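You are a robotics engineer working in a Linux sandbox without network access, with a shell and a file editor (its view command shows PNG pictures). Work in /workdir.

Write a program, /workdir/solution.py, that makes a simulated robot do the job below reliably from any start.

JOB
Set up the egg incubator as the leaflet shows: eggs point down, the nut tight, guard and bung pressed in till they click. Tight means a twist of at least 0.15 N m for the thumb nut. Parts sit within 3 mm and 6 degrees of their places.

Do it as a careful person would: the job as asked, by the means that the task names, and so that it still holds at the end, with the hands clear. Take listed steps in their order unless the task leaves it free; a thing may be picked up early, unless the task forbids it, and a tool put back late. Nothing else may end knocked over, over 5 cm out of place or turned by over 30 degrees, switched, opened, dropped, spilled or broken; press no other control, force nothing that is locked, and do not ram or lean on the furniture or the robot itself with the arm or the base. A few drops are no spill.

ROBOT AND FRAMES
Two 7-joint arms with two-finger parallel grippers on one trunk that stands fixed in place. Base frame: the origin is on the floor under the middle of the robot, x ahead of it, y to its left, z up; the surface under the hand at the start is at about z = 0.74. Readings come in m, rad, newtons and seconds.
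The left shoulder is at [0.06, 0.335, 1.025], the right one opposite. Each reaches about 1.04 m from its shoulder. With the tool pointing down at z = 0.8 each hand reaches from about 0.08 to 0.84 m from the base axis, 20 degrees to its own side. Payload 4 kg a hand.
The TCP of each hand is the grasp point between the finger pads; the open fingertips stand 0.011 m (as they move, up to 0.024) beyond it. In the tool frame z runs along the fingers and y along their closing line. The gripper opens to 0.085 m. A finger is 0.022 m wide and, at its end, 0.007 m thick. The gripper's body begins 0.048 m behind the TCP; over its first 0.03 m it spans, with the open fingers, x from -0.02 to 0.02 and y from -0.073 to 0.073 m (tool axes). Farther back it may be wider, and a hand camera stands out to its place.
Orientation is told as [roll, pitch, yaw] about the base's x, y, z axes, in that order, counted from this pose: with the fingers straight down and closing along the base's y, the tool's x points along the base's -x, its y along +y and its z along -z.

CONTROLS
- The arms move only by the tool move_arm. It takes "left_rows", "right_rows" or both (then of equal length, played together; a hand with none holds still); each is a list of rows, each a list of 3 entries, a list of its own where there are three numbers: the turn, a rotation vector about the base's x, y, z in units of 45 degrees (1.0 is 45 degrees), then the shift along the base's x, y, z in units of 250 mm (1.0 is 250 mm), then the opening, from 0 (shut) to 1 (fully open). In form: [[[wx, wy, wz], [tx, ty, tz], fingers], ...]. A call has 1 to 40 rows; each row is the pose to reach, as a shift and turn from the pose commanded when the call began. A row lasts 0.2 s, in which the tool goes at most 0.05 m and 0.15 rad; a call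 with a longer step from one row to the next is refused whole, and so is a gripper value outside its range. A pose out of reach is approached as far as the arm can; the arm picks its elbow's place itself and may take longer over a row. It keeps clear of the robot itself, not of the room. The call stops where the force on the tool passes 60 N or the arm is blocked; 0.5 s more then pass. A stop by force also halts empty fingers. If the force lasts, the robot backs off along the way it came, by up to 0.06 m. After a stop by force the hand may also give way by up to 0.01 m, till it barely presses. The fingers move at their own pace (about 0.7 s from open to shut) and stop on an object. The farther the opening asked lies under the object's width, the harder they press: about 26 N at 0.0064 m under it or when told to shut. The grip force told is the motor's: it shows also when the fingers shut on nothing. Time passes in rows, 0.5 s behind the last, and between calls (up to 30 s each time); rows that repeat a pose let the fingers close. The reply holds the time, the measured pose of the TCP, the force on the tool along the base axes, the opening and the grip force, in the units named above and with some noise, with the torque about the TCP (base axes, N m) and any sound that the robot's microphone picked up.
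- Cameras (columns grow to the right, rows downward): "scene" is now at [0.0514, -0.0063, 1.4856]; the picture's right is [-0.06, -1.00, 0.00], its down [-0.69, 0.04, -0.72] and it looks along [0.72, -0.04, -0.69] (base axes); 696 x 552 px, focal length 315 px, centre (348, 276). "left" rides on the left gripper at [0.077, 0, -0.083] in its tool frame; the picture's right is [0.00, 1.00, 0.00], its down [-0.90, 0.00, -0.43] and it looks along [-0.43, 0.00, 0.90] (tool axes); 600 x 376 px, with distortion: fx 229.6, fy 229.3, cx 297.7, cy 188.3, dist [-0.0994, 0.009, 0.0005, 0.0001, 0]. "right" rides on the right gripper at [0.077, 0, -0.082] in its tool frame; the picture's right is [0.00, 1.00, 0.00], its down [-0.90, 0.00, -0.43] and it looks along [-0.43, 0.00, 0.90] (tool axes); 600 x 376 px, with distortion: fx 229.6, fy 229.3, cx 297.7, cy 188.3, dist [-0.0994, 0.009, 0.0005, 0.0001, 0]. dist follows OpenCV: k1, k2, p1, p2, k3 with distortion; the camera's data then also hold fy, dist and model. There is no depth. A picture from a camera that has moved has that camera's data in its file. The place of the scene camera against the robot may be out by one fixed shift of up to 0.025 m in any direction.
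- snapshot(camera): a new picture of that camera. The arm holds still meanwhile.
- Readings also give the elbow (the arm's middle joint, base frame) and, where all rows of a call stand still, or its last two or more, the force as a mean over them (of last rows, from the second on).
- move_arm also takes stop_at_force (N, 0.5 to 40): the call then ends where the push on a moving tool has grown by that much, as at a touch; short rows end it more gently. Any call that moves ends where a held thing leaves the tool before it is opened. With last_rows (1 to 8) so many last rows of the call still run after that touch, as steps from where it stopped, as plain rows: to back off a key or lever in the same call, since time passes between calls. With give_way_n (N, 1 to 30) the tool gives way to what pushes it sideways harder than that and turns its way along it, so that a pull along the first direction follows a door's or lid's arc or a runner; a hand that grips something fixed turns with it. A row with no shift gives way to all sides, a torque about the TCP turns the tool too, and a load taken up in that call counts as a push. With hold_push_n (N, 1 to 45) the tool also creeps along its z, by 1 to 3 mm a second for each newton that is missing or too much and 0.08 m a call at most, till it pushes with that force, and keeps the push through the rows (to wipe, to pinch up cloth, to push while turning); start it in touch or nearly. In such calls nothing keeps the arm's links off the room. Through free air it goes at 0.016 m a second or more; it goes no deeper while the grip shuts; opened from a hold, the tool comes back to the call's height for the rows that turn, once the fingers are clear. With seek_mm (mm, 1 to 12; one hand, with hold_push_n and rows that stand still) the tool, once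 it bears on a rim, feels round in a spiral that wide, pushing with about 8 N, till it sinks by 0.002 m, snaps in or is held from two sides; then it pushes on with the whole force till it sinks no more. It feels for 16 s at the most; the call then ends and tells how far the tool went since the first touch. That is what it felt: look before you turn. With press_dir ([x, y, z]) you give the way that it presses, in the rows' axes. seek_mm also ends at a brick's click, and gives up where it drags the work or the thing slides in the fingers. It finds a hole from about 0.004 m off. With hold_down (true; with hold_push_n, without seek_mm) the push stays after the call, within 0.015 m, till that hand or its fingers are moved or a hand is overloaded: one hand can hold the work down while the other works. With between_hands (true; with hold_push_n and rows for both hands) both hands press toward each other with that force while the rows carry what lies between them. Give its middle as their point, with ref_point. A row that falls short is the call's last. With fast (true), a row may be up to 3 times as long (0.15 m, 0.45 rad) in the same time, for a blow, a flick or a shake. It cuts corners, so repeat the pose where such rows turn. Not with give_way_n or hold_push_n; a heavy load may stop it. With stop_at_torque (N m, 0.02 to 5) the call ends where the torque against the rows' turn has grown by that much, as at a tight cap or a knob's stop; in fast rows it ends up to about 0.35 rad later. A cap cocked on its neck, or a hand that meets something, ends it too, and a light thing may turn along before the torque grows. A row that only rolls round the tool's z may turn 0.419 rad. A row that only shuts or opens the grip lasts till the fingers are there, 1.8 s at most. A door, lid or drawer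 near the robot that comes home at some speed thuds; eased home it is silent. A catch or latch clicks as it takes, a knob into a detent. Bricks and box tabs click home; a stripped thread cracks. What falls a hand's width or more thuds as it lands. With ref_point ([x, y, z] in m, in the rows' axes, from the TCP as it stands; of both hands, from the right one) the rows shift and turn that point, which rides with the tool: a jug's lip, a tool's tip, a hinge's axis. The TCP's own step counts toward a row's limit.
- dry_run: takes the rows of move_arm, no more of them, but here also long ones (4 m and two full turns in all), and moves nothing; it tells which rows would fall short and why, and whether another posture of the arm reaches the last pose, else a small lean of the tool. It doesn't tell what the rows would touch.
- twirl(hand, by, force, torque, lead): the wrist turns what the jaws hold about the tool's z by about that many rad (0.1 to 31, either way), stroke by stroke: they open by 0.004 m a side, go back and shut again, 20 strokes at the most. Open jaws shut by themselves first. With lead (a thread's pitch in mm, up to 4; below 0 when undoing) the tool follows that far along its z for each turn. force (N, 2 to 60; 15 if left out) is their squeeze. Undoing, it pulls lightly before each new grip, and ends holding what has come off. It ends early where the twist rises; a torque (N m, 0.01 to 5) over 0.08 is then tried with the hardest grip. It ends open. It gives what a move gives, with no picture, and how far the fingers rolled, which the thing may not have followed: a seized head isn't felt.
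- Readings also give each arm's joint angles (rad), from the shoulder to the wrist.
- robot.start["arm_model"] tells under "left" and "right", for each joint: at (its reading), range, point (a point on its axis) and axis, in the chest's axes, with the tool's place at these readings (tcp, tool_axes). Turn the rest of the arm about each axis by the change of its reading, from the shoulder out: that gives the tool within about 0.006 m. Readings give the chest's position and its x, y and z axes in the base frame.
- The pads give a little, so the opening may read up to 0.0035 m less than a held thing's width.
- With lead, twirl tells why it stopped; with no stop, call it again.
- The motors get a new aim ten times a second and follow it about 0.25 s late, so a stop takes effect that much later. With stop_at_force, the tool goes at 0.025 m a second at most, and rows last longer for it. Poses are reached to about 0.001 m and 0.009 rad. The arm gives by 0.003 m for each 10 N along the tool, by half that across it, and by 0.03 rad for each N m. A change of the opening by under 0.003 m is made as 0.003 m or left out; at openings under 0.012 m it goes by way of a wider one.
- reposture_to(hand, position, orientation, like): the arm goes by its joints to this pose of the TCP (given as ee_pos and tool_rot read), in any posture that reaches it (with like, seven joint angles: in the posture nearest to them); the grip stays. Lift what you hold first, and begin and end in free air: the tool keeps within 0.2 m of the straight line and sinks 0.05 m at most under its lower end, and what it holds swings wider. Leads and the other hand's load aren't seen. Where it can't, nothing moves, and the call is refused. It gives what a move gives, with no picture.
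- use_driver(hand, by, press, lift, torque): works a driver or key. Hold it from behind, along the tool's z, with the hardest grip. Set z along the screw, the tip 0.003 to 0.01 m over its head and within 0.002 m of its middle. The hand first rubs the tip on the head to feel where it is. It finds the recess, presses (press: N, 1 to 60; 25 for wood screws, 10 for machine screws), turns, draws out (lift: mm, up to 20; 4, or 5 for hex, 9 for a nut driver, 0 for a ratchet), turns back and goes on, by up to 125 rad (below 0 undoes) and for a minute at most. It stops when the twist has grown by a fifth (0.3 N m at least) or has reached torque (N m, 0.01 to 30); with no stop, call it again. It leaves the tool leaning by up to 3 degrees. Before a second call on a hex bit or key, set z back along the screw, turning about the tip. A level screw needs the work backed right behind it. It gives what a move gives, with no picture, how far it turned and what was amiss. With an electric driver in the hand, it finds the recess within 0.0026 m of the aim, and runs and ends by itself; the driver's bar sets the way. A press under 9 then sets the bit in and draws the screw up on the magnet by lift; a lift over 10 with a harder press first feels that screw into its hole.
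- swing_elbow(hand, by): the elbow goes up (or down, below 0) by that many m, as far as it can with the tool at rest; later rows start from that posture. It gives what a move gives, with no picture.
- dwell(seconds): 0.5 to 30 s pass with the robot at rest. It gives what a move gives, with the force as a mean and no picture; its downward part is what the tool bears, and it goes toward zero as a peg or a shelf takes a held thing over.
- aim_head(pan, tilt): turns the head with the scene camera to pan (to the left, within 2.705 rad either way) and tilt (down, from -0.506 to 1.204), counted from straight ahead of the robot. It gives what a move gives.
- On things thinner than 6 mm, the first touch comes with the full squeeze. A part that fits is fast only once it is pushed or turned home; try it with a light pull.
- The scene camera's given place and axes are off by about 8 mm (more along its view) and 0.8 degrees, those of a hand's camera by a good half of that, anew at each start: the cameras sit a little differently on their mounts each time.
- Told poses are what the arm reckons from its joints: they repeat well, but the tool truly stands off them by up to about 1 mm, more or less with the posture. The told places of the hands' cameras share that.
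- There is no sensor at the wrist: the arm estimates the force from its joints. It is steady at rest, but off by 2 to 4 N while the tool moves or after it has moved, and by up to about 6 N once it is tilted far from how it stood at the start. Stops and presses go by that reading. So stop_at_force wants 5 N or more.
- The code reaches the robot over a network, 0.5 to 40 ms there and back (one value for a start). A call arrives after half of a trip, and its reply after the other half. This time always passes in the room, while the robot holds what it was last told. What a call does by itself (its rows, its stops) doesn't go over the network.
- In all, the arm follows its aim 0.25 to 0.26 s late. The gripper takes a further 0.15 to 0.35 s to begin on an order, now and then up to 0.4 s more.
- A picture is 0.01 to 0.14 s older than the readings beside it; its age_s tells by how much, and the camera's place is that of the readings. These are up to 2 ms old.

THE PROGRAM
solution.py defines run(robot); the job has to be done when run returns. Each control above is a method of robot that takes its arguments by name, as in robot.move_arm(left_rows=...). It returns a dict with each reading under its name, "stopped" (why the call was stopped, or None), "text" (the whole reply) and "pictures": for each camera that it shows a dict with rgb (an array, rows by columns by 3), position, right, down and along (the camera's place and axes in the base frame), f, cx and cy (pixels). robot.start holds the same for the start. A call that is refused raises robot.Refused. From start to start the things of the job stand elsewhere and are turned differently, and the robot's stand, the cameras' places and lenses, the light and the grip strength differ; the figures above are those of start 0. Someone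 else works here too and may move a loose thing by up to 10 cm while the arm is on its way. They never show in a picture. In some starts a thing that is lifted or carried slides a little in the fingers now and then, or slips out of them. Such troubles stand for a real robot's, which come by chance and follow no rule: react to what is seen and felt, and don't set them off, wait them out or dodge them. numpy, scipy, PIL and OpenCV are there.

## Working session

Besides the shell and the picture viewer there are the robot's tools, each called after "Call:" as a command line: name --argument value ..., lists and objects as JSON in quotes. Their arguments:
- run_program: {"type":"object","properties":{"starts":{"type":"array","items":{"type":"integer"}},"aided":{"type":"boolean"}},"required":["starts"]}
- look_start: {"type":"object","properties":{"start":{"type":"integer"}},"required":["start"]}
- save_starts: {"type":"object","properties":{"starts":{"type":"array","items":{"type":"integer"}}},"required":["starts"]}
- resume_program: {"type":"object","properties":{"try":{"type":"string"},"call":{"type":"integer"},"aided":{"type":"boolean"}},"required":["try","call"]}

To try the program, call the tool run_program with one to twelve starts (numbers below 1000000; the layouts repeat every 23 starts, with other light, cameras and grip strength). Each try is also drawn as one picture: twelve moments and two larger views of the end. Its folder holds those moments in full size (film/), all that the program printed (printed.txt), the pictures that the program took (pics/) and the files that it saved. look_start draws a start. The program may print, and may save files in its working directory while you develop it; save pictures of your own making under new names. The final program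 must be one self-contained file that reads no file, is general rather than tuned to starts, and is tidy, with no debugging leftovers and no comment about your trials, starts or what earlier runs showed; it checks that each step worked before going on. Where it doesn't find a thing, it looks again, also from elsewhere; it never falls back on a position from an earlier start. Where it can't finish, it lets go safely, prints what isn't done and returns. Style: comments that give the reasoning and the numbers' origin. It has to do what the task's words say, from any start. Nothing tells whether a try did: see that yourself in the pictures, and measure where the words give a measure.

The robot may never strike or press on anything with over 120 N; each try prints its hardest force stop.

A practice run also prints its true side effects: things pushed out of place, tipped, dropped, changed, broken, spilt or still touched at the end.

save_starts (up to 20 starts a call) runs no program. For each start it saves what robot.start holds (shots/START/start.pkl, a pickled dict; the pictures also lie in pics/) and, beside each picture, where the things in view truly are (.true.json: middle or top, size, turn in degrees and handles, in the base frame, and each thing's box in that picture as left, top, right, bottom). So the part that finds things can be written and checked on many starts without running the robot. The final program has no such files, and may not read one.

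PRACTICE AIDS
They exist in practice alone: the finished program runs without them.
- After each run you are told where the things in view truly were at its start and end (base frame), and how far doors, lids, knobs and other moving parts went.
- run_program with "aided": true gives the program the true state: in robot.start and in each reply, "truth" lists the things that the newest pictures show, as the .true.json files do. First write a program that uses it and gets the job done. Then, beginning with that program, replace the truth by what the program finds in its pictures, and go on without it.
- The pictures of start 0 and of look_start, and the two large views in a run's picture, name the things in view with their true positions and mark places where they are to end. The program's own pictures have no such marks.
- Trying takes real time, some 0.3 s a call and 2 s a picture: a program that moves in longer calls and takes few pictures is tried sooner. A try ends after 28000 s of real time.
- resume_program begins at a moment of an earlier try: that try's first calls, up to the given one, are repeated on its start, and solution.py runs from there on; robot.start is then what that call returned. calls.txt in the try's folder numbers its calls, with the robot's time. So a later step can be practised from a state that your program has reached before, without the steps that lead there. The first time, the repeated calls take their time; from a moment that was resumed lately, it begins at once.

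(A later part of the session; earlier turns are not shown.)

```bash
cd /workdir && cat src/p4_job.py
```

```text
# ---------------------------------------------------------------------------------------------------------------
# The job
# ---------------------------------------------------------------------------------------------------------------

PARTS = {'plate': 1, 'cover': 1, 'stand': 1, 'pot': 1, 'guard': 1, 'nut': 1, 'bung': 1, 'egg': 6, 'block': 1,
         'thermometer': 1}

# For each part (mm): what holds it; where on that its foot ends; and three heights above that place: where it
# can first meet its holder, below which it is surely caught, and where it rests till it is pressed or turned home.
SEATS = {'pot': ('base', [(-100, 0, 22)], (8, 5.5, 0)),
         'guard': ('pot', [(0, 0, 30)], (6, 4.2, 2)),
         'plate': ('base', [(30, 0, 42)], (22, 6, 0)),
         'nut': ('base', [(61, 0, 48)], (16, 12, 7)),
         'egg': ('plate', [(x, y, -9) for x, y in EGG_HOLES], (10, 3, 0)),
         'cover': ('base', [(0, 0, 44)], (7, 4, 0)),
         'bung': ('cover', [(-100, 0, 62)], (6, 4.2, 2)),
         'thermometer': ('cover', [(95, 0, 35)], (33, 20, 0))}

# From 0.23 m up a picture spans some 0.5 by 0.3 m, so these spots cover the table within reach twice over.
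SURVEY = {'right': [(0.39, -0.45), (0.62, -0.55), (0.70, -0.33), (0.63, -0.12), (0.39, -0.13)],
          'left': [(0.41, 0.36), (0.68, 0.33), (0.63, 0.10), (0.39, 0.10)]}

TIGHT = 0.22        # N m: the 0.15 asked for, and half as much again for the error of the wrist's estimate
THREAD_PITCH = 1    # mm, of an M6 stud


class Seat(Thing):
    """A part's place in the incubator, which goes along with its holder."""

    def __init__(self, kind, holder, place, reluctance=0):
        super().__init__(kind, holder.R, holder.at(*place))
        self.holder, self.place, self.reluctance = holder, place, reluctance
        self.entry, self.caught, self.proud = np.array(SEATS[kind][2]) * MM

    def renewed(self):
        return Seat(self.kind, self.holder, self.place)

    def released(self):
        """Where the fingers let go. Leaning ones would touch the cover before the thermometer's head does,
        so its stem slides the last 8 mm by itself."""
        return Thing(self.kind, self.R, self.p + (8 * MM if self.kind == 'thermometer' else self.proud) * UP)

    def holds(self, part, proud=0):
        """Whether the part is here, with a margin on the 3 mm and 6 degrees asked for."""
        off = part.middle - self.middle - proud * UP
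        angle = part.tilt if is_round(part.kind) else np.linalg.norm(rotation_between(self.R, part.R))
        return np.hypot(*off[:2]) < 2.5 * MM and abs(off[2]) < 2.5 * MM and angle < 4.5 * DEG


def loose(shift, rise, tilt, spin=0):
    """A freedom for fit: sigmas (mm and degrees) along and about the base's axes."""
    return np.diag([shift * MM, shift * MM, rise * MM, tilt * DEG, tilt * DEG, spin * DEG])


class Job:
    def __init__(self, robot):
        self.arms = [Arm(robot, side) for side in ('right', 'left')]
        self.things = []        # all that is known to be on the table or in the incubator, but not what is held
        self.built = []         # the base and the parts that are in place

    # ---- Finding things

    def go(self, arm, R, p):
        for other in self.arms:
            if other is not arm:
                other.park(self.things)
        arm.travel(R, p, self.things)
        if arm.lost_load():
            raise Trouble(f'the {arm.load.kind} slipped out of the fingers')

    def view_from(self, arm, xy, height, twist):
        """A picture from above xy, or from as near as the arm gets; twist 0 has the camera on the far side."""
        away = np.asarray(xy)[:2] - arm.shoulder[:2]
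        R = tool_axes([0, 0, np.arctan2(away[1], away[0]) + np.pi - arm.outward * twist * DEG])
        for distance in np.arange(max(np.linalg.norm(away), 0.33), 0.3, -0.01):
            p = np.r_[arm.shoulder[:2] + distance * unit(away), TABLE + height]
            if arm.posture(R, p)[0] < 0.712 and crowding(R[None], p[None], hand_points(FULL_OPENING), self.things) < 0.2:
                break
        if not arm.load:
            arm.asked = FULL_OPENING
        self.go(arm, R, p)
        return arm.look()

    def nearer_arm(self, point):
        return min(self.arms, key=lambda arm: np.linalg.norm(point - arm.shoulder) + 0.1 * arm.parked - bool(arm.load))

    def sweep(self, arm, twist):
        return [self.view_from(arm, xy, 0.23, twist) for xy in SURVEY[arm.side]]

    def calibrate(self, arm):
        """Sweeps the table and learns how the camera really sits, from close pictures of the base from three sides."""
        for twist in (145, 90, 30):
            views = self.sweep(arm, twist)
            arm.camera.mount = np.zeros(6)
            learn_table_colour(views)
            self.things = self.things or find_leaflet(views)
            for base in search('base', views, [], least=0.05):
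                close = [self.view_from(arm, base.p, 0.13, side) for side in (140, 50, -40)]
                if fit(base, close + best_views(views, base.middle, 2), reaches=(14, 10, 6, 4, 2.5, 1.5),
                       calibrate=True) > 0.65:
                    arm.camera.calibrated = True
                    return base, views + close
        raise Trouble('the base is nowhere to be seen')

    def missing(self):
        return {kind: count - len(self.all(kind)) for kind, count in PARTS.items() if len(self.all(kind)) < count}

    def all(self, kind):
        return [thing for thing in self.things if thing.kind == kind]

    def search_missing(self, views, around=None):
        for kind, count in self.missing().items():
            self.things += search(kind, views, self.things, count, around)

    def survey(self):
        views = []
        for arm in self.arms:
            base, seen = self.calibrate(arm)
            views += seen
        self.built, self.things = [base], [base] + find_leaflet(views)
        self.search_missing(views)
        if set(self.missing()) & set(SEATS):
            self.search_table(views, 20)

    def search_table(self, views, twist):
        for arm in sorted(self.arms, key=lambda arm: arm.parked):
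            if set(self.missing()) & set(SEATS):
                views = views + self.sweep(arm, twist)
                self.search_missing(views)

    def refitted(self, thing, views, freedom=None):
        """The thing as these views show it, or None if it isn't within a few millimetres of where it was."""
        trial = thing.copy()
        fit(trial, views, [t for t in self.things if t is not thing], (6, 4, 2.5, 1.5), freedom)
        return trial if enough(trial) and np.linalg.norm(trial.middle - thing.middle) < 6 * MM else None

    def still_there(self, thing, views, freedom=None):
        """Tells whether the views show the thing where it was, and if so takes its exact place from them."""
        trial = self.refitted(thing, views, freedom)
        if trial:
            thing.R, thing.p, thing.score = trial.R, trial.p, trial.score
        return trial is not None

    def look_around(self, point):
        """After a surprise: checks what lies round a point, forgets what has gone, and looks for what is missing."""
        arm, views = self.nearer_arm(point), []
        for twist in (110, 0, -110):
            views.append(self.view_from(arm, point, 0.2, twist))
            if len(views) < 2:
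                continue
            for thing in [t for t in self.things if t.shape.outlines and t not in self.built]:
                rate(thing, views, self.things)
                if thing.seen > 0.25 and np.linalg.norm(thing.middle - point) < 0.25 \
                        and not self.still_there(thing, best_views(views, thing.middle)):
                    self.things.remove(thing)
            self.follow_base(views)
            self.search_missing(views, (point, 0.3))
            if not set(self.missing()) & set(SEATS):
                return
        self.search_table(views, 145)

    def follow_base(self, views):
        """If the base has been moved, what is built into it has gone along."""
        base = self.built[0]
        rate(base, views, self.things)
        if base.seen > 0.15 and not self.still_there(base, views):
            for found in search('base', views, []):
                found = min((found, found.moved(np.eye(3), 0 * UP)), key=lambda t: abs(wrap(t.yaw - base.yaw)))
                for part in self.built[::-1]:
                    moved = part.seen_from(base.R, base.p).moved(found.R, found.p)
                    part.R, part.p = moved.R, moved.p

    # ---- Taking, carrying and setting down

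    def take(self, plan):
        arm, part = plan.arm, plan.thing
        arm.asked = plan.width + plan.room
        R, p = plan.tool()
        self.go(arm, R, p + HOVER * UP)
        views = [arm.look()]
        if not self.still_there(part, views):
            raise Trouble(f'the {part.kind} is not where it was')
        R, p = plan.tool()
        arm.descend(R, p, [0.8 * HOVER, 0.65 * HOVER])
        if not arm.move(R, p, 5 * MM, stop_at_force=10):
            raise Trouble(f'the fingers met something on their way to the {part.kind}')
        # The second picture shows the part still between the fingers, and with the first it gives its height too.
        views.append(arm.look())
        if not self.refitted(part, views[1:]):
            raise Trouble(f'the {part.kind} is not between the fingers')
        self.still_there(part, views, on_table(part) + loose(0, 1, 0))
        arm.width, arm.grasp = plan.width, plan.centre
        arm.illusion = self.apparent_slip(arm, part, views[1])
        R, p = plan.tool()
        if np.linalg.norm(p - arm.p) > 1.2 * MM:
            arm.move(R, p)
        # Asking 3.5 mm less than an egg's width is the lightest grip there is; 6.5 mm less gives the full force.
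        arm.set_opening(plan.width - (3.5 if part.kind == 'egg' else 6.5) * MM)
        arm.load = part.seen_from(arm.R, arm.p)
        arm.load.p[1] -= (arm.load.p + arm.load.R @ arm.grasp)[1]       # the fingers have centred it
        self.things.remove(part)
        if arm.lost_load() or arm.opening > plan.width + 3.5 * MM:
            raise Trouble(f'the fingers did not close on the {part.kind}')
        arm.rise()

    def apparent_slip(self, arm, thing, view):
        """The shift and turn (tool axes) by which a thing between the fingers fits one picture best."""
        # The pads leave it free in their own plane, and the plate can also roll on its post.
        spin = (3 if thing.kind == 'plate' else 0.5) * DEG
        turns = np.c_[arm.R[:, 0] * 0.5 * DEG, arm.R[:, 1] * 4 * DEG, thing.R[:, 2] * spin]
        lever = thing.middle - (thing.p + thing.R @ arm.grasp)
        freedom = np.block([[arm.R * [3 * MM, 0.3 * MM, 3 * MM], np.cross(turns.T, lever).T], [np.zeros((3, 3)), turns]])
        others, held, trials = [t for t in self.things if t is not thing], view.held, []
        view.held = None
        for slid in (0, 5 * MM, 10 * MM):
            trials.append(thing.copy())
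            trials[-1].shift(-slid * UP)
            if fit(trials[-1], [view], others, (6, 4, 2.5, 1.5), freedom) > 0.75:
                break
        view.held = held
        best = max(trials, key=lambda t: t.score - 0.05 * trials.index(t))
        return np.array([best.middle - thing.middle, rotation_between(thing.R, best.R)]) @ arm.R

    def look_at_load(self, arm):
        """Takes a picture, and measures in it whether the load has slid or turned between the fingers.

        One picture tells depth and tilt badly, but it errs alike each time: its error at the grasp is taken off.
        """
        if arm.lost_load():
            raise Trouble(f'the {arm.load.kind} slipped out of the fingers')
        view = arm.look()
        shift, rotation = arm.slip = self.apparent_slip(arm, view.held, view) - arm.illusion
        if np.linalg.norm(shift) > 1.8 * MM or np.linalg.norm(rotation) > (3 if is_round(arm.load.kind) else 0.7) * DEG:
            arm.load.shift(shift, rotation)
            view.held = arm.held
        return view

    def spun_for(self, arm, goal):
        """The turn about its own axis with which the load goes most easily into the goal's pose, and that cost."""
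        spins = turn(np.outer(SPINS if is_round(goal.kind) else [0], UP))
        R = goal.R @ spins @ arm.load.R.T
        cost = arm.effort(R, goal.p - R @ arm.load.p, open_hand(arm.width, ROOM[1]), self.things)
        return spins[np.argmin(cost)], cost.min()

    def tool_for(self, arm, goal, spin, above=0):
        R = goal.R @ spin @ arm.load.R.T
        return R, goal.p + above * UP - R @ arm.load.p

    def let_go(self, arm):
        """Opens the fingers just enough to free the load, and returns it as a thing on the table."""
        part, arm.load = arm.held, None
        arm.set_opening(arm.width + ROOM[1])
        self.things.append(part)
        return part

    def rest(self, arm, place):
        """Puts the load down on the table, for a fresh grip."""
        spin, _ = self.spun_for(arm, place)
        self.go(arm, *self.tool_for(arm, place, spin, HOVER))
        self.look_at_load(arm)
        arm.move(*self.tool_for(arm, place, spin, 20 * MM))
        arm.move(*self.tool_for(arm, place, spin, 4 * MM), 4 * MM, stop_at_force=6)
        arm.move(*self.tool_for(arm, place, spin, -1 * MM), 1 * MM, stop_at_force=5)
        part = self.let_go(arm)
        part.R, part.p = place.R, place.p
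        arm.rise()

    def set_aside(self, arm):
        """Puts the load down wherever it can rest."""
        places = resting_places(arm.held, self.things, arm.p)
        self.rest(arm, min(places, key=lambda place: self.spun_for(arm, place)[1]))

    def measure_holder(self, seat, views):
        """Each posture of the arm has its own error of about 1 mm, so the holder is measured from this one."""
        holder = seat.holder
        if not self.still_there(holder, views, loose(3, 1, 0, 0 if is_round(holder.kind) else 1)):
            raise Trouble(f'the {holder.kind} is not where it was')
        return seat.renewed()

    def insert(self, arm, seat):
        """Lowers the load into its seat, lets go, and returns the part as it is then seen."""
        spin, cost = self.spun_for(arm, seat.released())
        if not np.isfinite(cost):
            raise Trouble(f'the {seat.kind} cannot be brought in with this grip')
        self.go(arm, *self.tool_for(arm, seat, spin, HOVER))
        views = [self.look_at_load(arm)]
        seat = self.measure_holder(seat, views)
        # If the part lands on a rim, it is lifted and tried a little aside, in widening rings; nothing is dragged.
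        stride = (2.2 if seat.kind == 'thermometer' else 0.9) * MM
        for k, aside in enumerate(np.vstack([np.zeros((2, 3)), circle(0, 0, 0, stride, 6), circle(0, 0, 0, 2 * stride, 10)])):
            arm.move(*self.tool_for(arm, seat, spin, seat.entry + 14 * MM))
            if k < 2:
                views.append(self.look_at_load(arm))
                seat = self.measure_holder(seat, views)
            R, p = self.tool_for(arm, seat, spin)
            arm.descend(R, p + aside, seat.entry + np.array([10, 6.5, 3]) * MM)
            if self.lower(arm, R, p + aside, seat):
                break
        else:
            raise Trouble(f'the {seat.kind} does not go in')
        part = self.let_go(arm)
        part.R, part.p = seat.R, seat.p + seat.proud * UP
        views = [arm.look()]
        arm.rise()
        return self.inspect(part, seat, views + [arm.look()])

    def lower(self, arm, R, p, seat):
        """Goes down till the load is in or bears on something; tells whether it is in."""
        if arm.lost_load():
            raise Trouble(f'the {seat.kind} slipped out of the fingers')
        # A stop takes 0.25 s and the arm's stiffness is 3.3 N/mm, so rows of 1 and 2 mm add 4 and 8 N to it.
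        gentle = seat.kind in ('egg', 'thermometer')
        end = p + seat.released().p - seat.p - (1 if gentle else 3) * MM * UP
        arm.move(R, end, (1 if gentle else 2) * MM, stop_at_force=5 if gentle else 7)
        return arm.p[2] - p[2] < seat.caught

    def inspect(self, part, seat, views):
        """Measures a part that has been set in; the holder is measured in the same pictures, so errors cancel."""
        if part.kind != 'guard':        # which hides the pot
            seat = self.measure_holder(seat, views)
        spin = 0 if is_round(part.kind) else 2
        fit(part, views, self.things, (6, 4, 2.5, 1.5), loose(3, 2, 5 if part.kind == 'egg' else 1, spin))
        return part, seat

    def install(self, kind):
        """Brings one part of this kind to a free seat, and goes on till it is seen to sit there."""
        holder, places, _ = SEATS[kind]
        holder = next(thing for thing in self.built if thing.kind == holder)
        problem = f'the {kind} was not found'
        for _ in range(10):
            # The middle holes of the plate come first, while there is room for the fingers beside them.
            seats = [Seat(kind, holder, place, 3 * (place[0] != 0 and kind == 'egg')) for place in places]
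            seats = [seat for seat in seats if not any(t.kind == kind and t.distance(seat.middle) < 0 for t in self.built)]
            parts = [part for part in self.all(kind) if part not in self.built]
            if not parts:
                self.search_table([], np.random.uniform(-140, 140))
                continue
            plan = plan_move(self.arms, parts, seats, self.things)
            arm = plan.arm
            try:
                self.take(plan)
                if not isinstance(plan.goal, Seat):
                    self.rest(arm, plan.goal)
                    continue
                part, seat = self.insert(arm, plan.goal)
                if enough(part) and seat.holds(part, seat.proud):
                    part.R = seat.R if is_round(kind) else turn(UP * part.yaw)
                    self.built.append(part)
                    return part, seat
                problem = f'the {kind} does not sit right'
                if not enough(part):
                    self.things.remove(part)
                    raise Trouble(problem)
            except Trouble as trouble:
                problem = str(trouble)
                print(f'Trying again: {problem}.')
                self.recover(arm, plan.thing)
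        raise Trouble(problem)

    def recover(self, arm, part):
        """Empties the hand, and takes stock of what lies round the place where things went wrong."""
        point = arm.held.middle if arm.load else part.middle
        if arm.load and (arm.lost_load() or arm.opening > arm.width + 3.5 * MM):
            arm.load = None
            arm.set_opening(max(arm.opening, arm.width) + ROOM[1])
        arm.rise(np.clip(TABLE + 0.16 - arm.p[2], 0, HOVER))
        self.look_around(point)
        if arm.load:
            self.set_aside(arm)

    # ---- Pressing and turning

    def stand_over(self, part, height, opening, pitches):
        """The best arm and tool pose that has the middle of the fingertips on the part's axis at this height."""
        R = tool_axes([[0, pitch * DEG, spin] for pitch in pitches for spin in SPINS])
        # Leaning fingers touch with the lower edge of their 22 mm wide ends.
        p = part.at(0, 0, height) - R[..., 2] * finger_reach(opening) + R[..., 0] * 11 * MM * np.sign(R[:, 2:, 0].round(2))
        others = [thing for thing in self.things if thing is not part]
        cost = np.array([arm.effort(R, p, hand_points(opening), others) + 0.3 * arm.parked
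                         + 10 * (1 + R[:, 2, 2]) for arm in self.arms])
        k, best = np.unravel_index(np.argmin(cost), cost.shape)
        if not np.isfinite(cost[k, best]):
            raise Trouble(f'neither hand reaches the {part.kind}')
        return self.arms[k], R[best], p[best] - part.p

    def come_over(self, part, height, opening, pitches):
        """Brings a hand to hover over a part in the incubator; returns it with the pose to go down to."""
        for _ in range(3):
            arm, R, offset = self.stand_over(part, height, opening, pitches)
            arm.asked = opening + ROOM[0]
            self.go(arm, R, part.p + offset + HOVER * UP)
            if self.still_there(part, [arm.look()], loose(3, 0, 0)):
                return arm, R, part.p + offset
            self.look_around(part.middle)
        raise Trouble(f'the {part.kind} is not where it was put')

    def press_home(self, kind):
        """Sets a push fit in, and presses on its top with shut fingers till it clicks."""
        part, seat = self.install(kind)
        for force in (25, 33, 42):
            arm, R, p = self.come_over(part, part.shape.high[2] / MM, 0, (0, 8, -8, 16, -16, 24, -24))
            arm.set_opening(0)
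            arm.move(R, p + 10 * MM * UP)
            arm.move(R, p + 4 * MM * UP)
            arm.move(R, p - (force / 3.3 + 8) * MM * UP, 1 * MM, stop_at_force=force)
            clicked = any(sound in arm.reply['text'] for sound in ('snap', 'click'))
            arm.move(R, p + 10 * MM * UP, 5 * MM)
            arm.rise(HOVER - 10 * MM)
            if clicked:
                part.p = part.p - seat.proud * UP
                return
        raise Trouble(f'the {kind} did not click')

    def fasten_nut(self):
        nut, seat = self.install('nut')
        (_, _, height), width, depth = GRIPS['nut'][0]
        arm, R, p = self.come_over(nut, height - depth, width * MM, [0])
        arm.descend(R, p, [30 * MM, 20 * MM])
        arm.move(R, p, 4 * MM, stop_at_force=10)
        # The nut has some 7 turns to go; a call of 12 rad takes five strokes.
        for _ in range(9):
            arm.call('twirl', hand=arm.side, by=12, lead=THREAD_PITCH, torque=TIGHT)
            if arm.stopped:
                break
        tight = 'torque asked for' in (arm.stopped or '')
        arm.asked = arm.opening
        arm.rise()
        nut.p = seat.p
        nut, seat = self.inspect(nut, seat, [arm.look()])
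        if not (tight and seat.holds(nut)):
            raise Trouble('the nut is not tight')

    def finish(self):
        """Leaves the hands empty and clear of the work."""
        for arm in self.arms:
            try:
                if arm.load and not arm.lost_load():
                    self.set_aside(arm)
                arm.load = None
                arm.park(self.things)
            except Trouble as trouble:
                print(f'Could not tidy up: {trouble}.')

    def steps(self):
        return [('finding the parts', self.survey),
                ('the pot', lambda: self.install('pot')),
                ('the guard', lambda: self.press_home('guard')),
                ('the egg plate', lambda: self.install('plate')),
                ('the thumb nut', self.fasten_nut),
                *[(f'egg {n}', lambda: self.install('egg')) for n in range(1, 7)],
                ('the cover', lambda: self.install('cover')),
                ('the bung', lambda: self.press_home('bung')),
                ('the thermometer', lambda: self.install('thermometer'))]


def run(robot):
    job = Job(robot)
    steps = job.steps()
    for k, (_, step) in enumerate(steps):
        try:
            step()
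        except Trouble as trouble:
            print(f'Stopped: {trouble}. Not done: {", ".join(name for name, _ in steps[k:])}.')
            break
    else:
        print('The incubator is set up.')
    job.finish()
```

```bash
cd /workdir && cat src/dev_hooks.py && cat build.sh && cat dev/ed.py && cat dev/dv.py
```

```text
# ======================= development hooks (never in the final file) =======================
import pickle, time, traceback, base64, zlib
RESUME = None
ONLY = None
_NAME={'incubator base':'base','water pot':'pot','egg plate':'plate','hatching egg':'egg','incubator cover':'cover','thermometer':'thermometer','pot guard':'guard','thumb nut':'nut','filler bung':'bung','egg stand':'stand','thermometer block':'block','leaflet':'leaflet'}
_H={'base':32,'pot':18,'plate':17,'egg':27.7,'cover':44,'thermometer':23.5,'guard':12.5,'nut':11,'bung':10,'stand':15,'block':15,'leaflet':0}
class D: n=0; t=0; truth=[]; all={}; views=[]; job=None; f=None; t0=time.time()
def log(*a):
    if D.f is None: D.f=open('log.txt','a')
    D.f.write(f'{D.n:4d} {D.t:6.1f} '+' '.join(str(x) for x in a)+'\n'); D.f.flush()
def f1(v,k=1e3,d=1): return '('+','.join(f'{x*k:.{d}f}' for x in v)+')'
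def cmp(t,T=None):
    if t is None: return 'None'
    c=[x for x in (D.truth if T is None else T) if _NAME.get(x['name'])==t.kind]; b=t.at(0,0,_H[t.kind])
    s=f'{t.kind}:{t.score:.2f}{f1(t.p)} t{t.tilt/DEG:.1f}'
    if not c: return s
    x=min(c,key=lambda x:np.linalg.norm(x['centre']-b))
    s+=f" err{f1(b-x['centre'],d=1)} T{x['tilt']}"
    if t.kind in('base','plate','cover','stand'): s+=f" dy{wrap(t.yaw-x['yaw']*DEG)/DEG:.1f}"
    return s
def dump(t): return None if t is None else (t.kind,t.R.copy(),t.p.copy(),t.score)
class Spy:
    def __init__(s,r): s.r=r; s.start=r.start; s.Refused=r.Refused
    def __getattr__(s,name):
        def call(**kw):
            try: rep=getattr(s.r,name)(**kw)
            except s.r.Refused as e: log('REFUSED',name,e); D.n+=1; raise
            D.n+=1; D.t=rep.get('t',D.t)
            if rep.get('truth') is not None and name=='snapshot':
                D.truth=rep['truth']
                for x in D.truth: D.all[tuple(x['centre'])]=x
            if name!='snapshot':
                h=kw.get('hand') or ('left' if 'left_rows' in kw else 'right')
                snd=[l for l in rep['text'].split('\n') if not l.startswith(('left_','right_','chest','head','t:','left joints','right joints','stopped'))]
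                o={k:v for k,v in kw.items() if 'rows' not in k and k!='hand'}
                log('   .',name[:5],h[0],len(kw.get(h+'_rows',[])),o or '',f1(rep[h+'_ee_pos']),f1(rep[h+'_tool_rot'],1/DEG),'F',f1(rep[h+'_force'],1),'op',round(rep[h+'_opening']*1e3,1),rep[h+'_grip_force'],
                    'q',f1(rep[h+'_joint angles'],1) if len(kw.get(h+'_rows',[]))>7 and 'stop_at_force' not in kw else '', ('M'+f1(rep[h+'_moment'],1,2)) if name=='twirl' else '',(rep['stopped'] or '')[:110],snd or '')
            return rep
        return call
def wrapm(cls,name,after):
    old=getattr(cls,name)
    def new(self,*a,**k):
        r=old(self,*a,**k); after(self,r,*a,**k); return r
    setattr(cls,name,new)
def _look(arm,v):
    v.n=D.n
    D.views.append(dict(n=D.n,side=arm.side,R=arm.R,p=arm.p,opening=arm.opening,held=dump(v.held),cam=arm.camera.__dict__,things=[dump(t) for t in D.job.things],truth=D.truth))
    log('look',arm.side)
wrapm(Arm,'look',_look)
_ref=Job.refitted
def refitted(self,thing,views,freedom=None):
    r=_ref(self,thing,views,freedom)
    log('refit',[v.n for v in views],cmp(r) if r else 'LOST '+cmp(thing)+f' rate {rate(thing.copy(),views,[t for t in self.things if t is not thing]):.2f}','moved',f1(r.middle-thing.middle) if r else ''); return r
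Job.refitted=refitted
_lal=Job.look_at_load
def look_at_load(self,arm):
    a=arm.held; a0=arm.load.p.copy(); v=_lal(self,arm); rate(a,[v],[]) if 0 else None
    log('load',cmp(a),'slip',f1(arm.slip[0]),f1(arm.slip[1],1/DEG),'illus',f1(arm.illusion[0]),f1(arm.illusion[1],1/DEG),'' if np.allclose(a0,arm.load.p) else 'APPLIED '+cmp(v.held)); return v
Job.look_at_load=look_at_load
_low=Job.lower
def lower(self,arm,R,p,seat):
    e=arm.p-p; er=rotation_between(R,arm.R); r=_low(self,arm,R,p,seat)
    log('lower',seat.kind,r,'before',f1(e),f1(er,1/DEG),'after',f1(arm.p-p),'F',f1(arm.reply[arm.side+'_force'],1),'stop' if arm.stopped else ''); return r
Job.lower=lower
wrapm(Job,'inspect',lambda s,r,*a:log('inspect',cmp(r[0]),'off seat',f1(r[0].middle-r[1].middle),'dyaw',round(wrap(r[0].yaw-r[1].yaw)/DEG,1)))
wrapm(Job,'calibrate',lambda s,r,arm:log('calib',arm.side,cmp(r[0]),f1(arm.camera.mount)))
def _all(s,*a): 
    for t in s.things: log('   thing',cmp(t,list(D.all.values())))
wrapm(Job,'survey',_all); wrapm(Job,'look_around',_all)
_pm=plan_move
def plan_move(*a):
    t=time.process_time(); p=_pm(*a); log('PLAN',p.thing.kind,f1(p.thing.p),p.arm.side,f'cost {p.cost:.1f} pitch {p.pitch/DEG:.0f} w {p.width*1e3:.0f} room {p.room*1e3:.0f}',type(p.goal).__name__,f1(p.goal.p),f't{p.goal.tilt/DEG:.0f}',f'{time.process_time()-t:.1f}s'); return p
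_print=print
def print(*a): log('PRINT',*a); _print(*a)
def _state(job,k):
    return dict(k=k,n=D.n,start={**D.start,**{k:v for a in job.arms for k,v in a.reply.items() if k.startswith(a.side)}},things=[dump(t) for t in job.things],built=[job.things.index(t) for t in job.built],arms=[dict(cam=dict(a.camera.__dict__),asked=a.asked,parked=a.parked) for a in job.arms])
def run(robot):
    spy=Spy(robot)
    if RESUME:
        spy.start={**pickle.loads(zlib.decompress(base64.b64decode(RESUME)))['start'],**robot.start}
    D.start={k:v for k,v in spy.start.items() if k not in('pictures','truth','text')}
    job=D.job=Job(spy); k0=0; states=[]
    if RESUME:
        st=pickle.loads(zlib.decompress(base64.b64decode(RESUME))); k0=st['k']; D.n=st['n']
        job.things=[Thing(*t[:3]) for t in st['things']]; job.built=[job.things[i] for i in st['built']]
        for a,x in zip(job.arms,st['arms']): a.camera.__dict__.update(x['cam']); a.asked=x['asked']; a.parked=x['parked']
    steps=job.steps()
    try:
        for k,(name,step) in enumerate(steps):
            if k<k0: continue
            if ONLY and k>=ONLY: break
            states.append(_state(job,k)); log('STEP',k,name,f'cpu {time.process_time():.0f} real {time.time()-D.t0:.0f}')
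            try: step()
            except Trouble as e: print('Stopped:',e,'at',name); break
            finally: pickle.dump(dict(views=D.views,states=states),open('dev.pkl','wb'))
        else: print('done',f'sim {D.t:.0f} cpu {time.process_time():.0f} real {time.time()-D.t0:.0f}')
        states.append(_state(job,k+1)); job.finish()
    except Exception: print(traceback.format_exc())
    pickle.dump(dict(views=D.views,states=states),open('dev.pkl','wb'))
#!/bin/bash
# build.sh [dev]  -> solution.py
cd /workdir
cat src/p1_shapes.py src/p2_vision.py src/p3_arm.py src/p4_job.py > solution.py
if [ "$1" = dev ]; then cat src/dev_hooks.py >> solution.py; fi
python3 -m py_compile solution.py && wc -l solution.py
def sub(f,*pairs):
    f='/workdir/src/'+f; s=open(f).read()
    for a,b in zip(pairs[::2],pairs[1::2]):
        assert s.count(a)==1,(f,a,s.count(a)); s=s.replace(a,b)
    open(f,'w').write(s)
def between(f,a,b,new):
    f='/workdir/src/'+f; s=open(f).read(); i=s.index(a); j=s.index(b,i); open(f,'w').write(s[:i]+new+s[j:])
P1,P2,P3,P4,DH='p1_shapes.py','p2_vision.py','p3_arm.py','p4_job.py','dev_hooks.py'
import sys,glob,pickle,time,json,os
sys.path.insert(0,'/workdir'); sys.path.insert(0,'/workdir/dev')
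exec(''.join(open(f'/workdir/src/{n}.py').read() for n in('p1_shapes','p2_vision','p3_arm','p4_job')))
from mont import mont
_h=open('/workdir/src/dev_hooks.py').read(); exec(_h[_h.index('_NAME='):_h.index('class Spy')])
def und(t):
    if t is None: return None
    x=Thing(*t[:3]); x.score=t[3]; return x
class Run:
    def __init__(s,name):
        s.d=glob.glob(f'/workdir/runs/{name}')[0]; d=pickle.load(open(s.d+'/dev.pkl','rb')); s.meta={m['n']:m for m in d['views']}; s.states=d['states']; s.cams={}; s.c={}
        s.files=sorted(glob.glob(s.d+'/pics/*.png'),key=lambda f:int(os.path.basename(f).split('_')[0]))
        s.files=[f for f in s.files if not os.path.basename(f).startswith('000')]
        s.file=dict(zip(sorted(s.meta),s.files[-len(s.meta):]))
    def __call__(s,n):
        if n in s.c: return s.c[n]
        m=s.meta[n]; f=s.file[n]; pic=json.load(open(f[:-3]+'json')); pic['rgb']=cv2.imread(f)[:,:,::-1].copy()
        if m['side'] not in s.cams: s.cams[m['side']]=Camera(); s.cams[m['side']].__dict__.update(m['cam'])
        v=View(pic,s.cams[m['side']],m['R'],m['p'],m['opening'],und(m['held'])); v.things=[und(t) for t in m['things']]; v.truth=m['truth']; v.n=n; v.tR,v.tp=m['R'],m['p']; s.c[n]=v
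        return v
def overlay(v,things=None,sc=2,crop=None):
    things=(v.things+([v.held] if v.held else [])) if things is None else things
    im=cv2.resize(v.rgb[:,:,::-1],None,fx=sc,fy=sc,interpolation=cv2.INTER_CUBIC)
    for t in things:
        if not t.shape.outlines: continue
        e=Edges(v,t,things)
        if not len(e.uv): continue
        o,w=e.measure(2); g=w*np.exp(-.5*(o/.9)**2)*e.colour_match()
        for p,k in zip((e.uv+.5)*sc-.5,g): cv2.circle(im,(int(p[0]*16),int(p[1]*16)),12 if sc<3 else 18,(0,255,0) if k>.5 else (255,0,255),-1,cv2.LINE_AA,4)
    if crop: im=im[int(crop[1]*sc):int(crop[3]*sc),int(crop[0]*sc):int(crop[2]*sc)]
    im=np.ascontiguousarray(im); cv2.putText(im,str(v.n),(3,14),0,0.5,(255,255,0),1)
    return im
if __name__=='__main__':
    # dv.py run cols scale crop n...
    r=Run(sys.argv[1]); crop=None if sys.argv[4]=='-' else [int(x) for x in sys.argv[4].split(',')]
    mont([overlay(r(int(n.rstrip('r'))),[] if n.endswith('r') else None,float(sys.argv[3]),crop) for n in sys.argv[5:]],int(sys.argv[2]))
```

```bash
cd /workdir && ls runs | tail -20; grep -v '^ *[0-9]* *[0-9.]*    \. ' runs/010_start0/log.txt | cut -c1-190 | tail -60
```

```text
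003_start0
004_start0
005_start0
006_start0
007_start0
008_start0
008_start15
008_start17
008_start8
009_start0
009_start17
009_start2
009_start8
010_start0
010_start17
010_start2
010_start8
 171  263.3    thing pot:0.77(604.4,143.3,762.1) t0.0 err(0.4,0.3,0.1) T0
 171  263.3    thing guard:0.91(604.8,143.4,792.1) t0.0 err(0.8,0.4,0.6) T0
 171  263.3    thing plate:0.76(599.2,13.6,782.1) t0.0 err(0.2,0.6,0.1) T0 dy0.4
 171  263.3 PLAN nut (740.2,-104.6,740.0) right cost 0.7 pitch 7 w 26 room 12 Seat (596.9,-17.7,788.0) t0 0.4s
 173  265.8 look right
 173  265.8 refit [173] nut:0.44(740.1,-104.9,740.0) t0.0 err(0.1,0.1,0.0) T0 moved (-0.1,-0.3,0.0)
 177  270.4 look right
 177  270.4 refit [177] LOST nut:0.44(740.1,-104.9,740.0) t0.0 err(0.1,0.1,0.0) T0 rate 0.35 moved 
 177  270.4 PRINT Trying again: the nut is not between the fingers.
 180  276.9 look right
 182  280.8 look right
 182  280.8 refit [182, 180] stand:0.74(710.9,-274.7,740.0) t0.0 err(0.9,0.3,0.0) T0 dy-179.9 moved (-0.2,-0.1,0.0)
 182  280.8 refit [182, 180] nut:0.71(740.5,-104.6,740.0) t0.0 err(0.5,0.4,0.0) T0 moved (0.4,0.3,0.0)
 182  280.8 refit [182, 180] egg:0.91(822.2,-304.1,740.0) t0.0 err(1.2,-1.1,-0.3) T0 moved (-0.2,-0.3,0.0)
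 182  280.8 refit [180, 182] base:0.85(600.2,43.5,740.0) t0.0 err(1.2,0.5,0.0) T0 dy0.2 moved (0.2,0.2,0.0)
 182  280.8    thing base:0.85(600.2,43.5,740.0) t0.0 err(1.2,0.5,0.0) T0 dy0.2
 182  280.8    thing leaflet:0.00(852.0,32.0,740.0) t24.0 err(-96.0,-6.0,-133.0) T0
 182  280.8    thing cover:0.00(698.2,397.3,740.0) t0.0 err(0.2,-0.7,0.0) T0 dy-0.2
 182  280.8    thing stand:0.74(710.9,-274.7,740.0) t0.0 err(0.9,0.3,0.0) T0 dy-179.9
 182  280.8    thing nut:0.71(740.5,-104.6,740.0) t0.0 err(0.5,0.4,0.0) T0
 182  280.8    thing bung:0.74(666.2,258.1,740.0) t0.0 err(0.2,-0.9,0.0) T0
 182  280.8    thing egg:0.82(571.5,-445.5,740.0) t0.0 err(0.5,-0.5,-0.3) T0
 182  280.8    thing egg:0.80(701.8,-398.3,740.0) t0.0 err(0.8,-0.3,-0.3) T0
 182  280.8    thing egg:0.88(438.5,-183.1,740.0) t0.0 err(0.5,-0.1,-0.3) T0
 182  280.8    thing egg:0.79(740.9,-462.5,740.0) t0.0 err(0.9,-0.5,-0.3) T0
 182  280.8    thing egg:0.74(802.3,-389.0,740.0) t0.0 err(1.3,0.0,-0.3) T0
 182  280.8    thing egg:0.91(822.2,-304.1,740.0) t0.0 err(1.2,-1.1,-0.3) T0
 182  280.8    thing block:0.83(640.5,-425.3,740.0) t0.0 err(0.5,-0.3,0.0) T0
 182  280.8    thing thermometer:0.67(520.9,-512.8,755.0) t90.0 err(-0.0,-1.0,0.0) T90
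 182  280.8    thing pot:0.77(604.4,143.3,762.1) t0.0 err(0.4,0.3,0.1) T0
 182  280.8    thing guard:0.91(604.8,143.4,792.1) t0.0 err(0.8,0.4,0.6) T0
 182  280.8    thing plate:0.76(599.2,13.6,782.1) t0.0 err(0.2,0.6,0.1) T0 dy0.4
 182  280.8 PLAN nut (740.5,-104.6,740.0) right cost 0.7 pitch 7 w 26 room 12 Seat (597.2,-17.5,788.0) t0 0.3s
 184  283.0 look right
 184  283.0 refit [184] LOST nut:0.71(740.5,-104.6,740.0) t0.0 err(0.5,0.4,0.0) T0 rate 0.42 moved 
 184  283.0 PRINT Trying again: the nut is not where it was.
 187  289.5 look right
 189  293.3 look right
 189  293.3 refit [189, 187] stand:0.76(711.1,-274.5,740.0) t0.0 err(1.1,0.5,0.0) T0 dy-179.9 moved (0.1,0.2,0.0)
 189  293.3 refit [189, 187] nut:0.67(740.5,-104.5,740.0) t0.0 err(0.5,0.5,0.0) T0 moved (0.0,0.1,0.0)
 189  293.3 refit [189, 187] egg:0.92(822.2,-303.6,740.0) t0.0 err(1.2,-0.6,-0.3) T0 moved (-0.1,0.5,0.0)
 189  293.3 refit [187, 189] base:0.85(600.2,43.5,740.0) t0.0 err(1.2,0.5,0.0) T0 dy0.3 moved (-0.1,-0.0,0.0)
 189  293.3    thing base:0.85(600.2,43.5,740.0) t0.0 err(1.2,0.5,0.0) T0 dy0.3
 189  293.3    thing leaflet:0.00(852.0,32.0,740.0) t24.0 err(-96.0,-6.0,-133.0) T0
 189  293.3    thing cover:0.00(698.2,397.3,740.0) t0.0 err(0.2,-0.7,0.0) T0 dy-0.2
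 189  293.3    thing stand:0.76(711.1,-274.5,740.0) t0.0 err(1.1,0.5,0.0) T0 dy-179.9
 189  293.3    thing nut:0.67(740.5,-104.5,740.0) t0.0 err(0.5,0.5,0.0) T0
 189  293.3    thing bung:0.80(666.2,258.1,740.0) t0.0 err(0.2,-0.9,0.0) T0
 189  293.3    thing egg:0.83(571.5,-445.5,740.0) t0.0 err(0.5,-0.5,-0.3) T0
 189  293.3    thing egg:0.82(701.8,-398.3,740.0) t0.0 err(0.8,-0.3,-0.3) T0
 189  293.3    thing egg:0.90(438.5,-183.1,740.0) t0.0 err(0.5,-0.1,-0.3) T0
 189  293.3    thing egg:0.82(740.9,-462.5,740.0) t0.0 err(0.9,-0.5,-0.3) T0
 189  293.3    thing egg:0.83(802.3,-389.0,740.0) t0.0 err(1.3,0.0,-0.3) T0
 189  293.3    thing egg:0.92(822.2,-303.6,740.0) t0.0 err(1.2,-0.6,-0.3) T0
 189  293.3    thing block:0.78(640.5,-425.3,740.0) t0.0 err(0.5,-0.3,0.0) T0
 189  293.3    thing thermometer:0.63(520.9,-512.8,755.0) t90.0 err(-0.0,-1.0,0.0) T90
 189  293.3    thing pot:0.77(604.4,143.3,762.1) t0.0 err(0.4,0.3,0.1) T0
 189  293.3    thing guard:0.91(604.8,143.4,792.1) t0.0 err(0.8,0.4,0.6) T0
 189  293.3    thing plate:0.76(599.2,13.6,782.1) t0.0 err(0.2,0.6,0.1) T0 dy0.4
 189  293.3 PRINT Stopped: the nut is not where it was at the thumb nut
```

```bash
cd /workdir && nproc && free -g | head -2 && cat dev/mont.py && cat dev/tp.py && cat tab.py
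```

```text
2
               total        used        free      shared  buff/cache   available
Mem:               3           0           3           0           0           3
import sys,cv2,numpy as np
def mont(files,cols,out='/workdir/pics/m1.png',crop=None,scale=1.0,label=True):
    ims=[]
    for f in files:
        im=cv2.imread(f) if isinstance(f,str) else f
        if crop: im=im[crop[1]:crop[3],crop[0]:crop[2]]
        im=cv2.resize(im,None,fx=scale,fy=scale,interpolation=cv2.INTER_CUBIC if scale>1 else cv2.INTER_AREA)
        if label and isinstance(f,str): cv2.putText(im,f.split('/')[-1][:-4],(3,14),0,0.5,(255,255,0),1)
        ims.append(im)
    H=max(i.shape[0] for i in ims);W=max(i.shape[1] for i in ims)
    ims=[cv2.copyMakeBorder(i,0,H-i.shape[0],0,W-i.shape[1],0) for i in ims]
    while len(ims)%cols: ims.append(ims[0]*0)
    cv2.imwrite(out,np.vstack([np.hstack(ims[i:i+cols]) for i in range(0,len(ims),cols)]))
if __name__=='__main__':
    mont(sys.argv[4:],int(sys.argv[1]),scale=float(sys.argv[2]),crop=None if sys.argv[3]=='-' else [int(x) for x in sys.argv[3].split(',')])
# offline planner test on the true layouts
import sys,time,pickle,json
sys.path.insert(0,'/workdir'); 
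exec(''.join(open(f'/workdir/src/{n}.py').read() for n in('p1_shapes','p2_vision','p3_arm','p4_job')))
from tab import truth
NAME={'incubator base':'base','water pot':'pot','egg plate':'plate','hatching egg':'egg','incubator cover':'cover','thermometer':'thermometer','pot guard':'guard','thumb nut':'nut','filler bung':'bung','egg stand':'stand','thermometer block':'block','leaflet':'leaflet'}
def world(i):
    out=[]
    for t in truth(i):
        k=NAME[t['name']]; c=np.array(t['centre'])
        if k=='leaflet': out.append(Thing(k,turn(UP*(t['yaw']+90)*DEG)@turn([0,24*DEG,0]),[c[0]-.0965,c[1],TABLE])); continue
        if t['tilt']>45 and t['tilt']<135:
            x=resting(k,c,(t['yaw']+LY)*DEG,RESTS[k][1 if k=='egg' else 0])
            if k=='thermometer': x.shift(x.R[:,2]*.0162)
        elif t['tilt']>135: x=resting(k,c,0,RESTS[k][-1])
        else: x=Thing(k,turn(UP*t['yaw']*DEG),[c[0],c[1],t['foot_top_z'][0]])
        out.append(x)
    return out
class Rob: 
    class Refused(Exception): pass
LY=int(sys.argv[1])
for i in map(int,sys.argv[2:]):
    r=Rob(); r.start=pickle.load(open(f'/workdir/shots/{i}/start.pkl','rb'))
    job=Job(r); job.things=world(i); job.built=job.all('base'); s=f'{i}:'; t0=time.time()
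    try:
      for kind in ['pot','guard','plate','nut']+['egg']*6+['cover','bung','thermometer']:
        holder=next(t for t in job.built if t.kind==SEATS[kind][0])
        for n in range(4):
            seats=[Seat(kind,holder,pl,3*(pl[0]!=0 and kind=='egg')) for pl in SEATS[kind][1]]
            seats=[x for x in seats if not any(t.kind==kind and t.distance(x.middle)<0 for t in job.built)]
            parts=[p for p in job.all(kind) if p not in job.built]
            if not parts: s+=f' {kind}?'; break
            pl=plan_move(job.arms,parts,seats,job.things)
            s+=f" {kind[:3]}{pl.arm.side[0].upper()}{pl.cost:.0f}"+(f"/{pl.pitch/DEG:.0f}" if abs(pl.pitch)>.01 else '')+('n' if pl.room<.01 else '')
            pl.thing.R,pl.thing.p=pl.goal.R,pl.goal.p
            if isinstance(pl.goal,Seat): job.built.append(pl.thing); break
            s+=f'>t{pl.goal.tilt/DEG:.0f}'
        if kind=='nut': a,R,p=job.stand_over(pl.thing,9,.026,[0]); s+=f'[{a.side[0]}]'
        if kind in('guard','bung'): a,R,p=job.stand_over(pl.thing,pl.thing.shape.high[2]/MM,0,(0,8,-8,16,-16,24,-24)); s+=f'[{tool_angles(R)[1]/DEG:.0f}]'
    except Trouble as e: s+=' FAIL '+str(e)
    print(s,f'{time.time()-t0:.0f}s',flush=True)
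import json,glob,pickle,sys
import numpy as np
def truth(i):
    out={}
    for c in ['scene','left','right']:
        for t in json.load(open(f'/workdir/shots/{i}/pics/000_{c}.true.json'))['things']:
            out[(t['name'],tuple(t['centre']))]=t
    return list(out.values())
if __name__=='__main__':
  for i in range(23):
    T=truth(i)
    d=pickle.load(open(f'/workdir/shots/{i}/start.pkl','rb'))
    s=f'{i}: '
    for n in ['incubator base','incubator cover','egg plate','water pot','pot guard','thumb nut','filler bung','thermometer','thermometer block','egg stand']:
        for t in T:
            if t['name']==n: s+=f"{n.split()[-1][:5]}({t['centre'][0]:.2f},{t['centre'][1]:.2f},{t['yaw']:.0f}"+(f",t{t['tilt']}" if t['tilt'] else '')+") "
    print(s)
    print('     eggs',' '.join(f"({t['centre'][0]:.2f},{t['centre'][1]:.2f},{t['centre'][2]:.3f},t{t['tilt']})" for t in T if t['name']=='hatching egg'), set(t['foot_top_z'][0] for t in T))
```

```bash
cd /workdir && python3 dev/dv.py 010_start0 2 4 220,130,380,330 173r 173 177r 177
```

```text
(no output)
```

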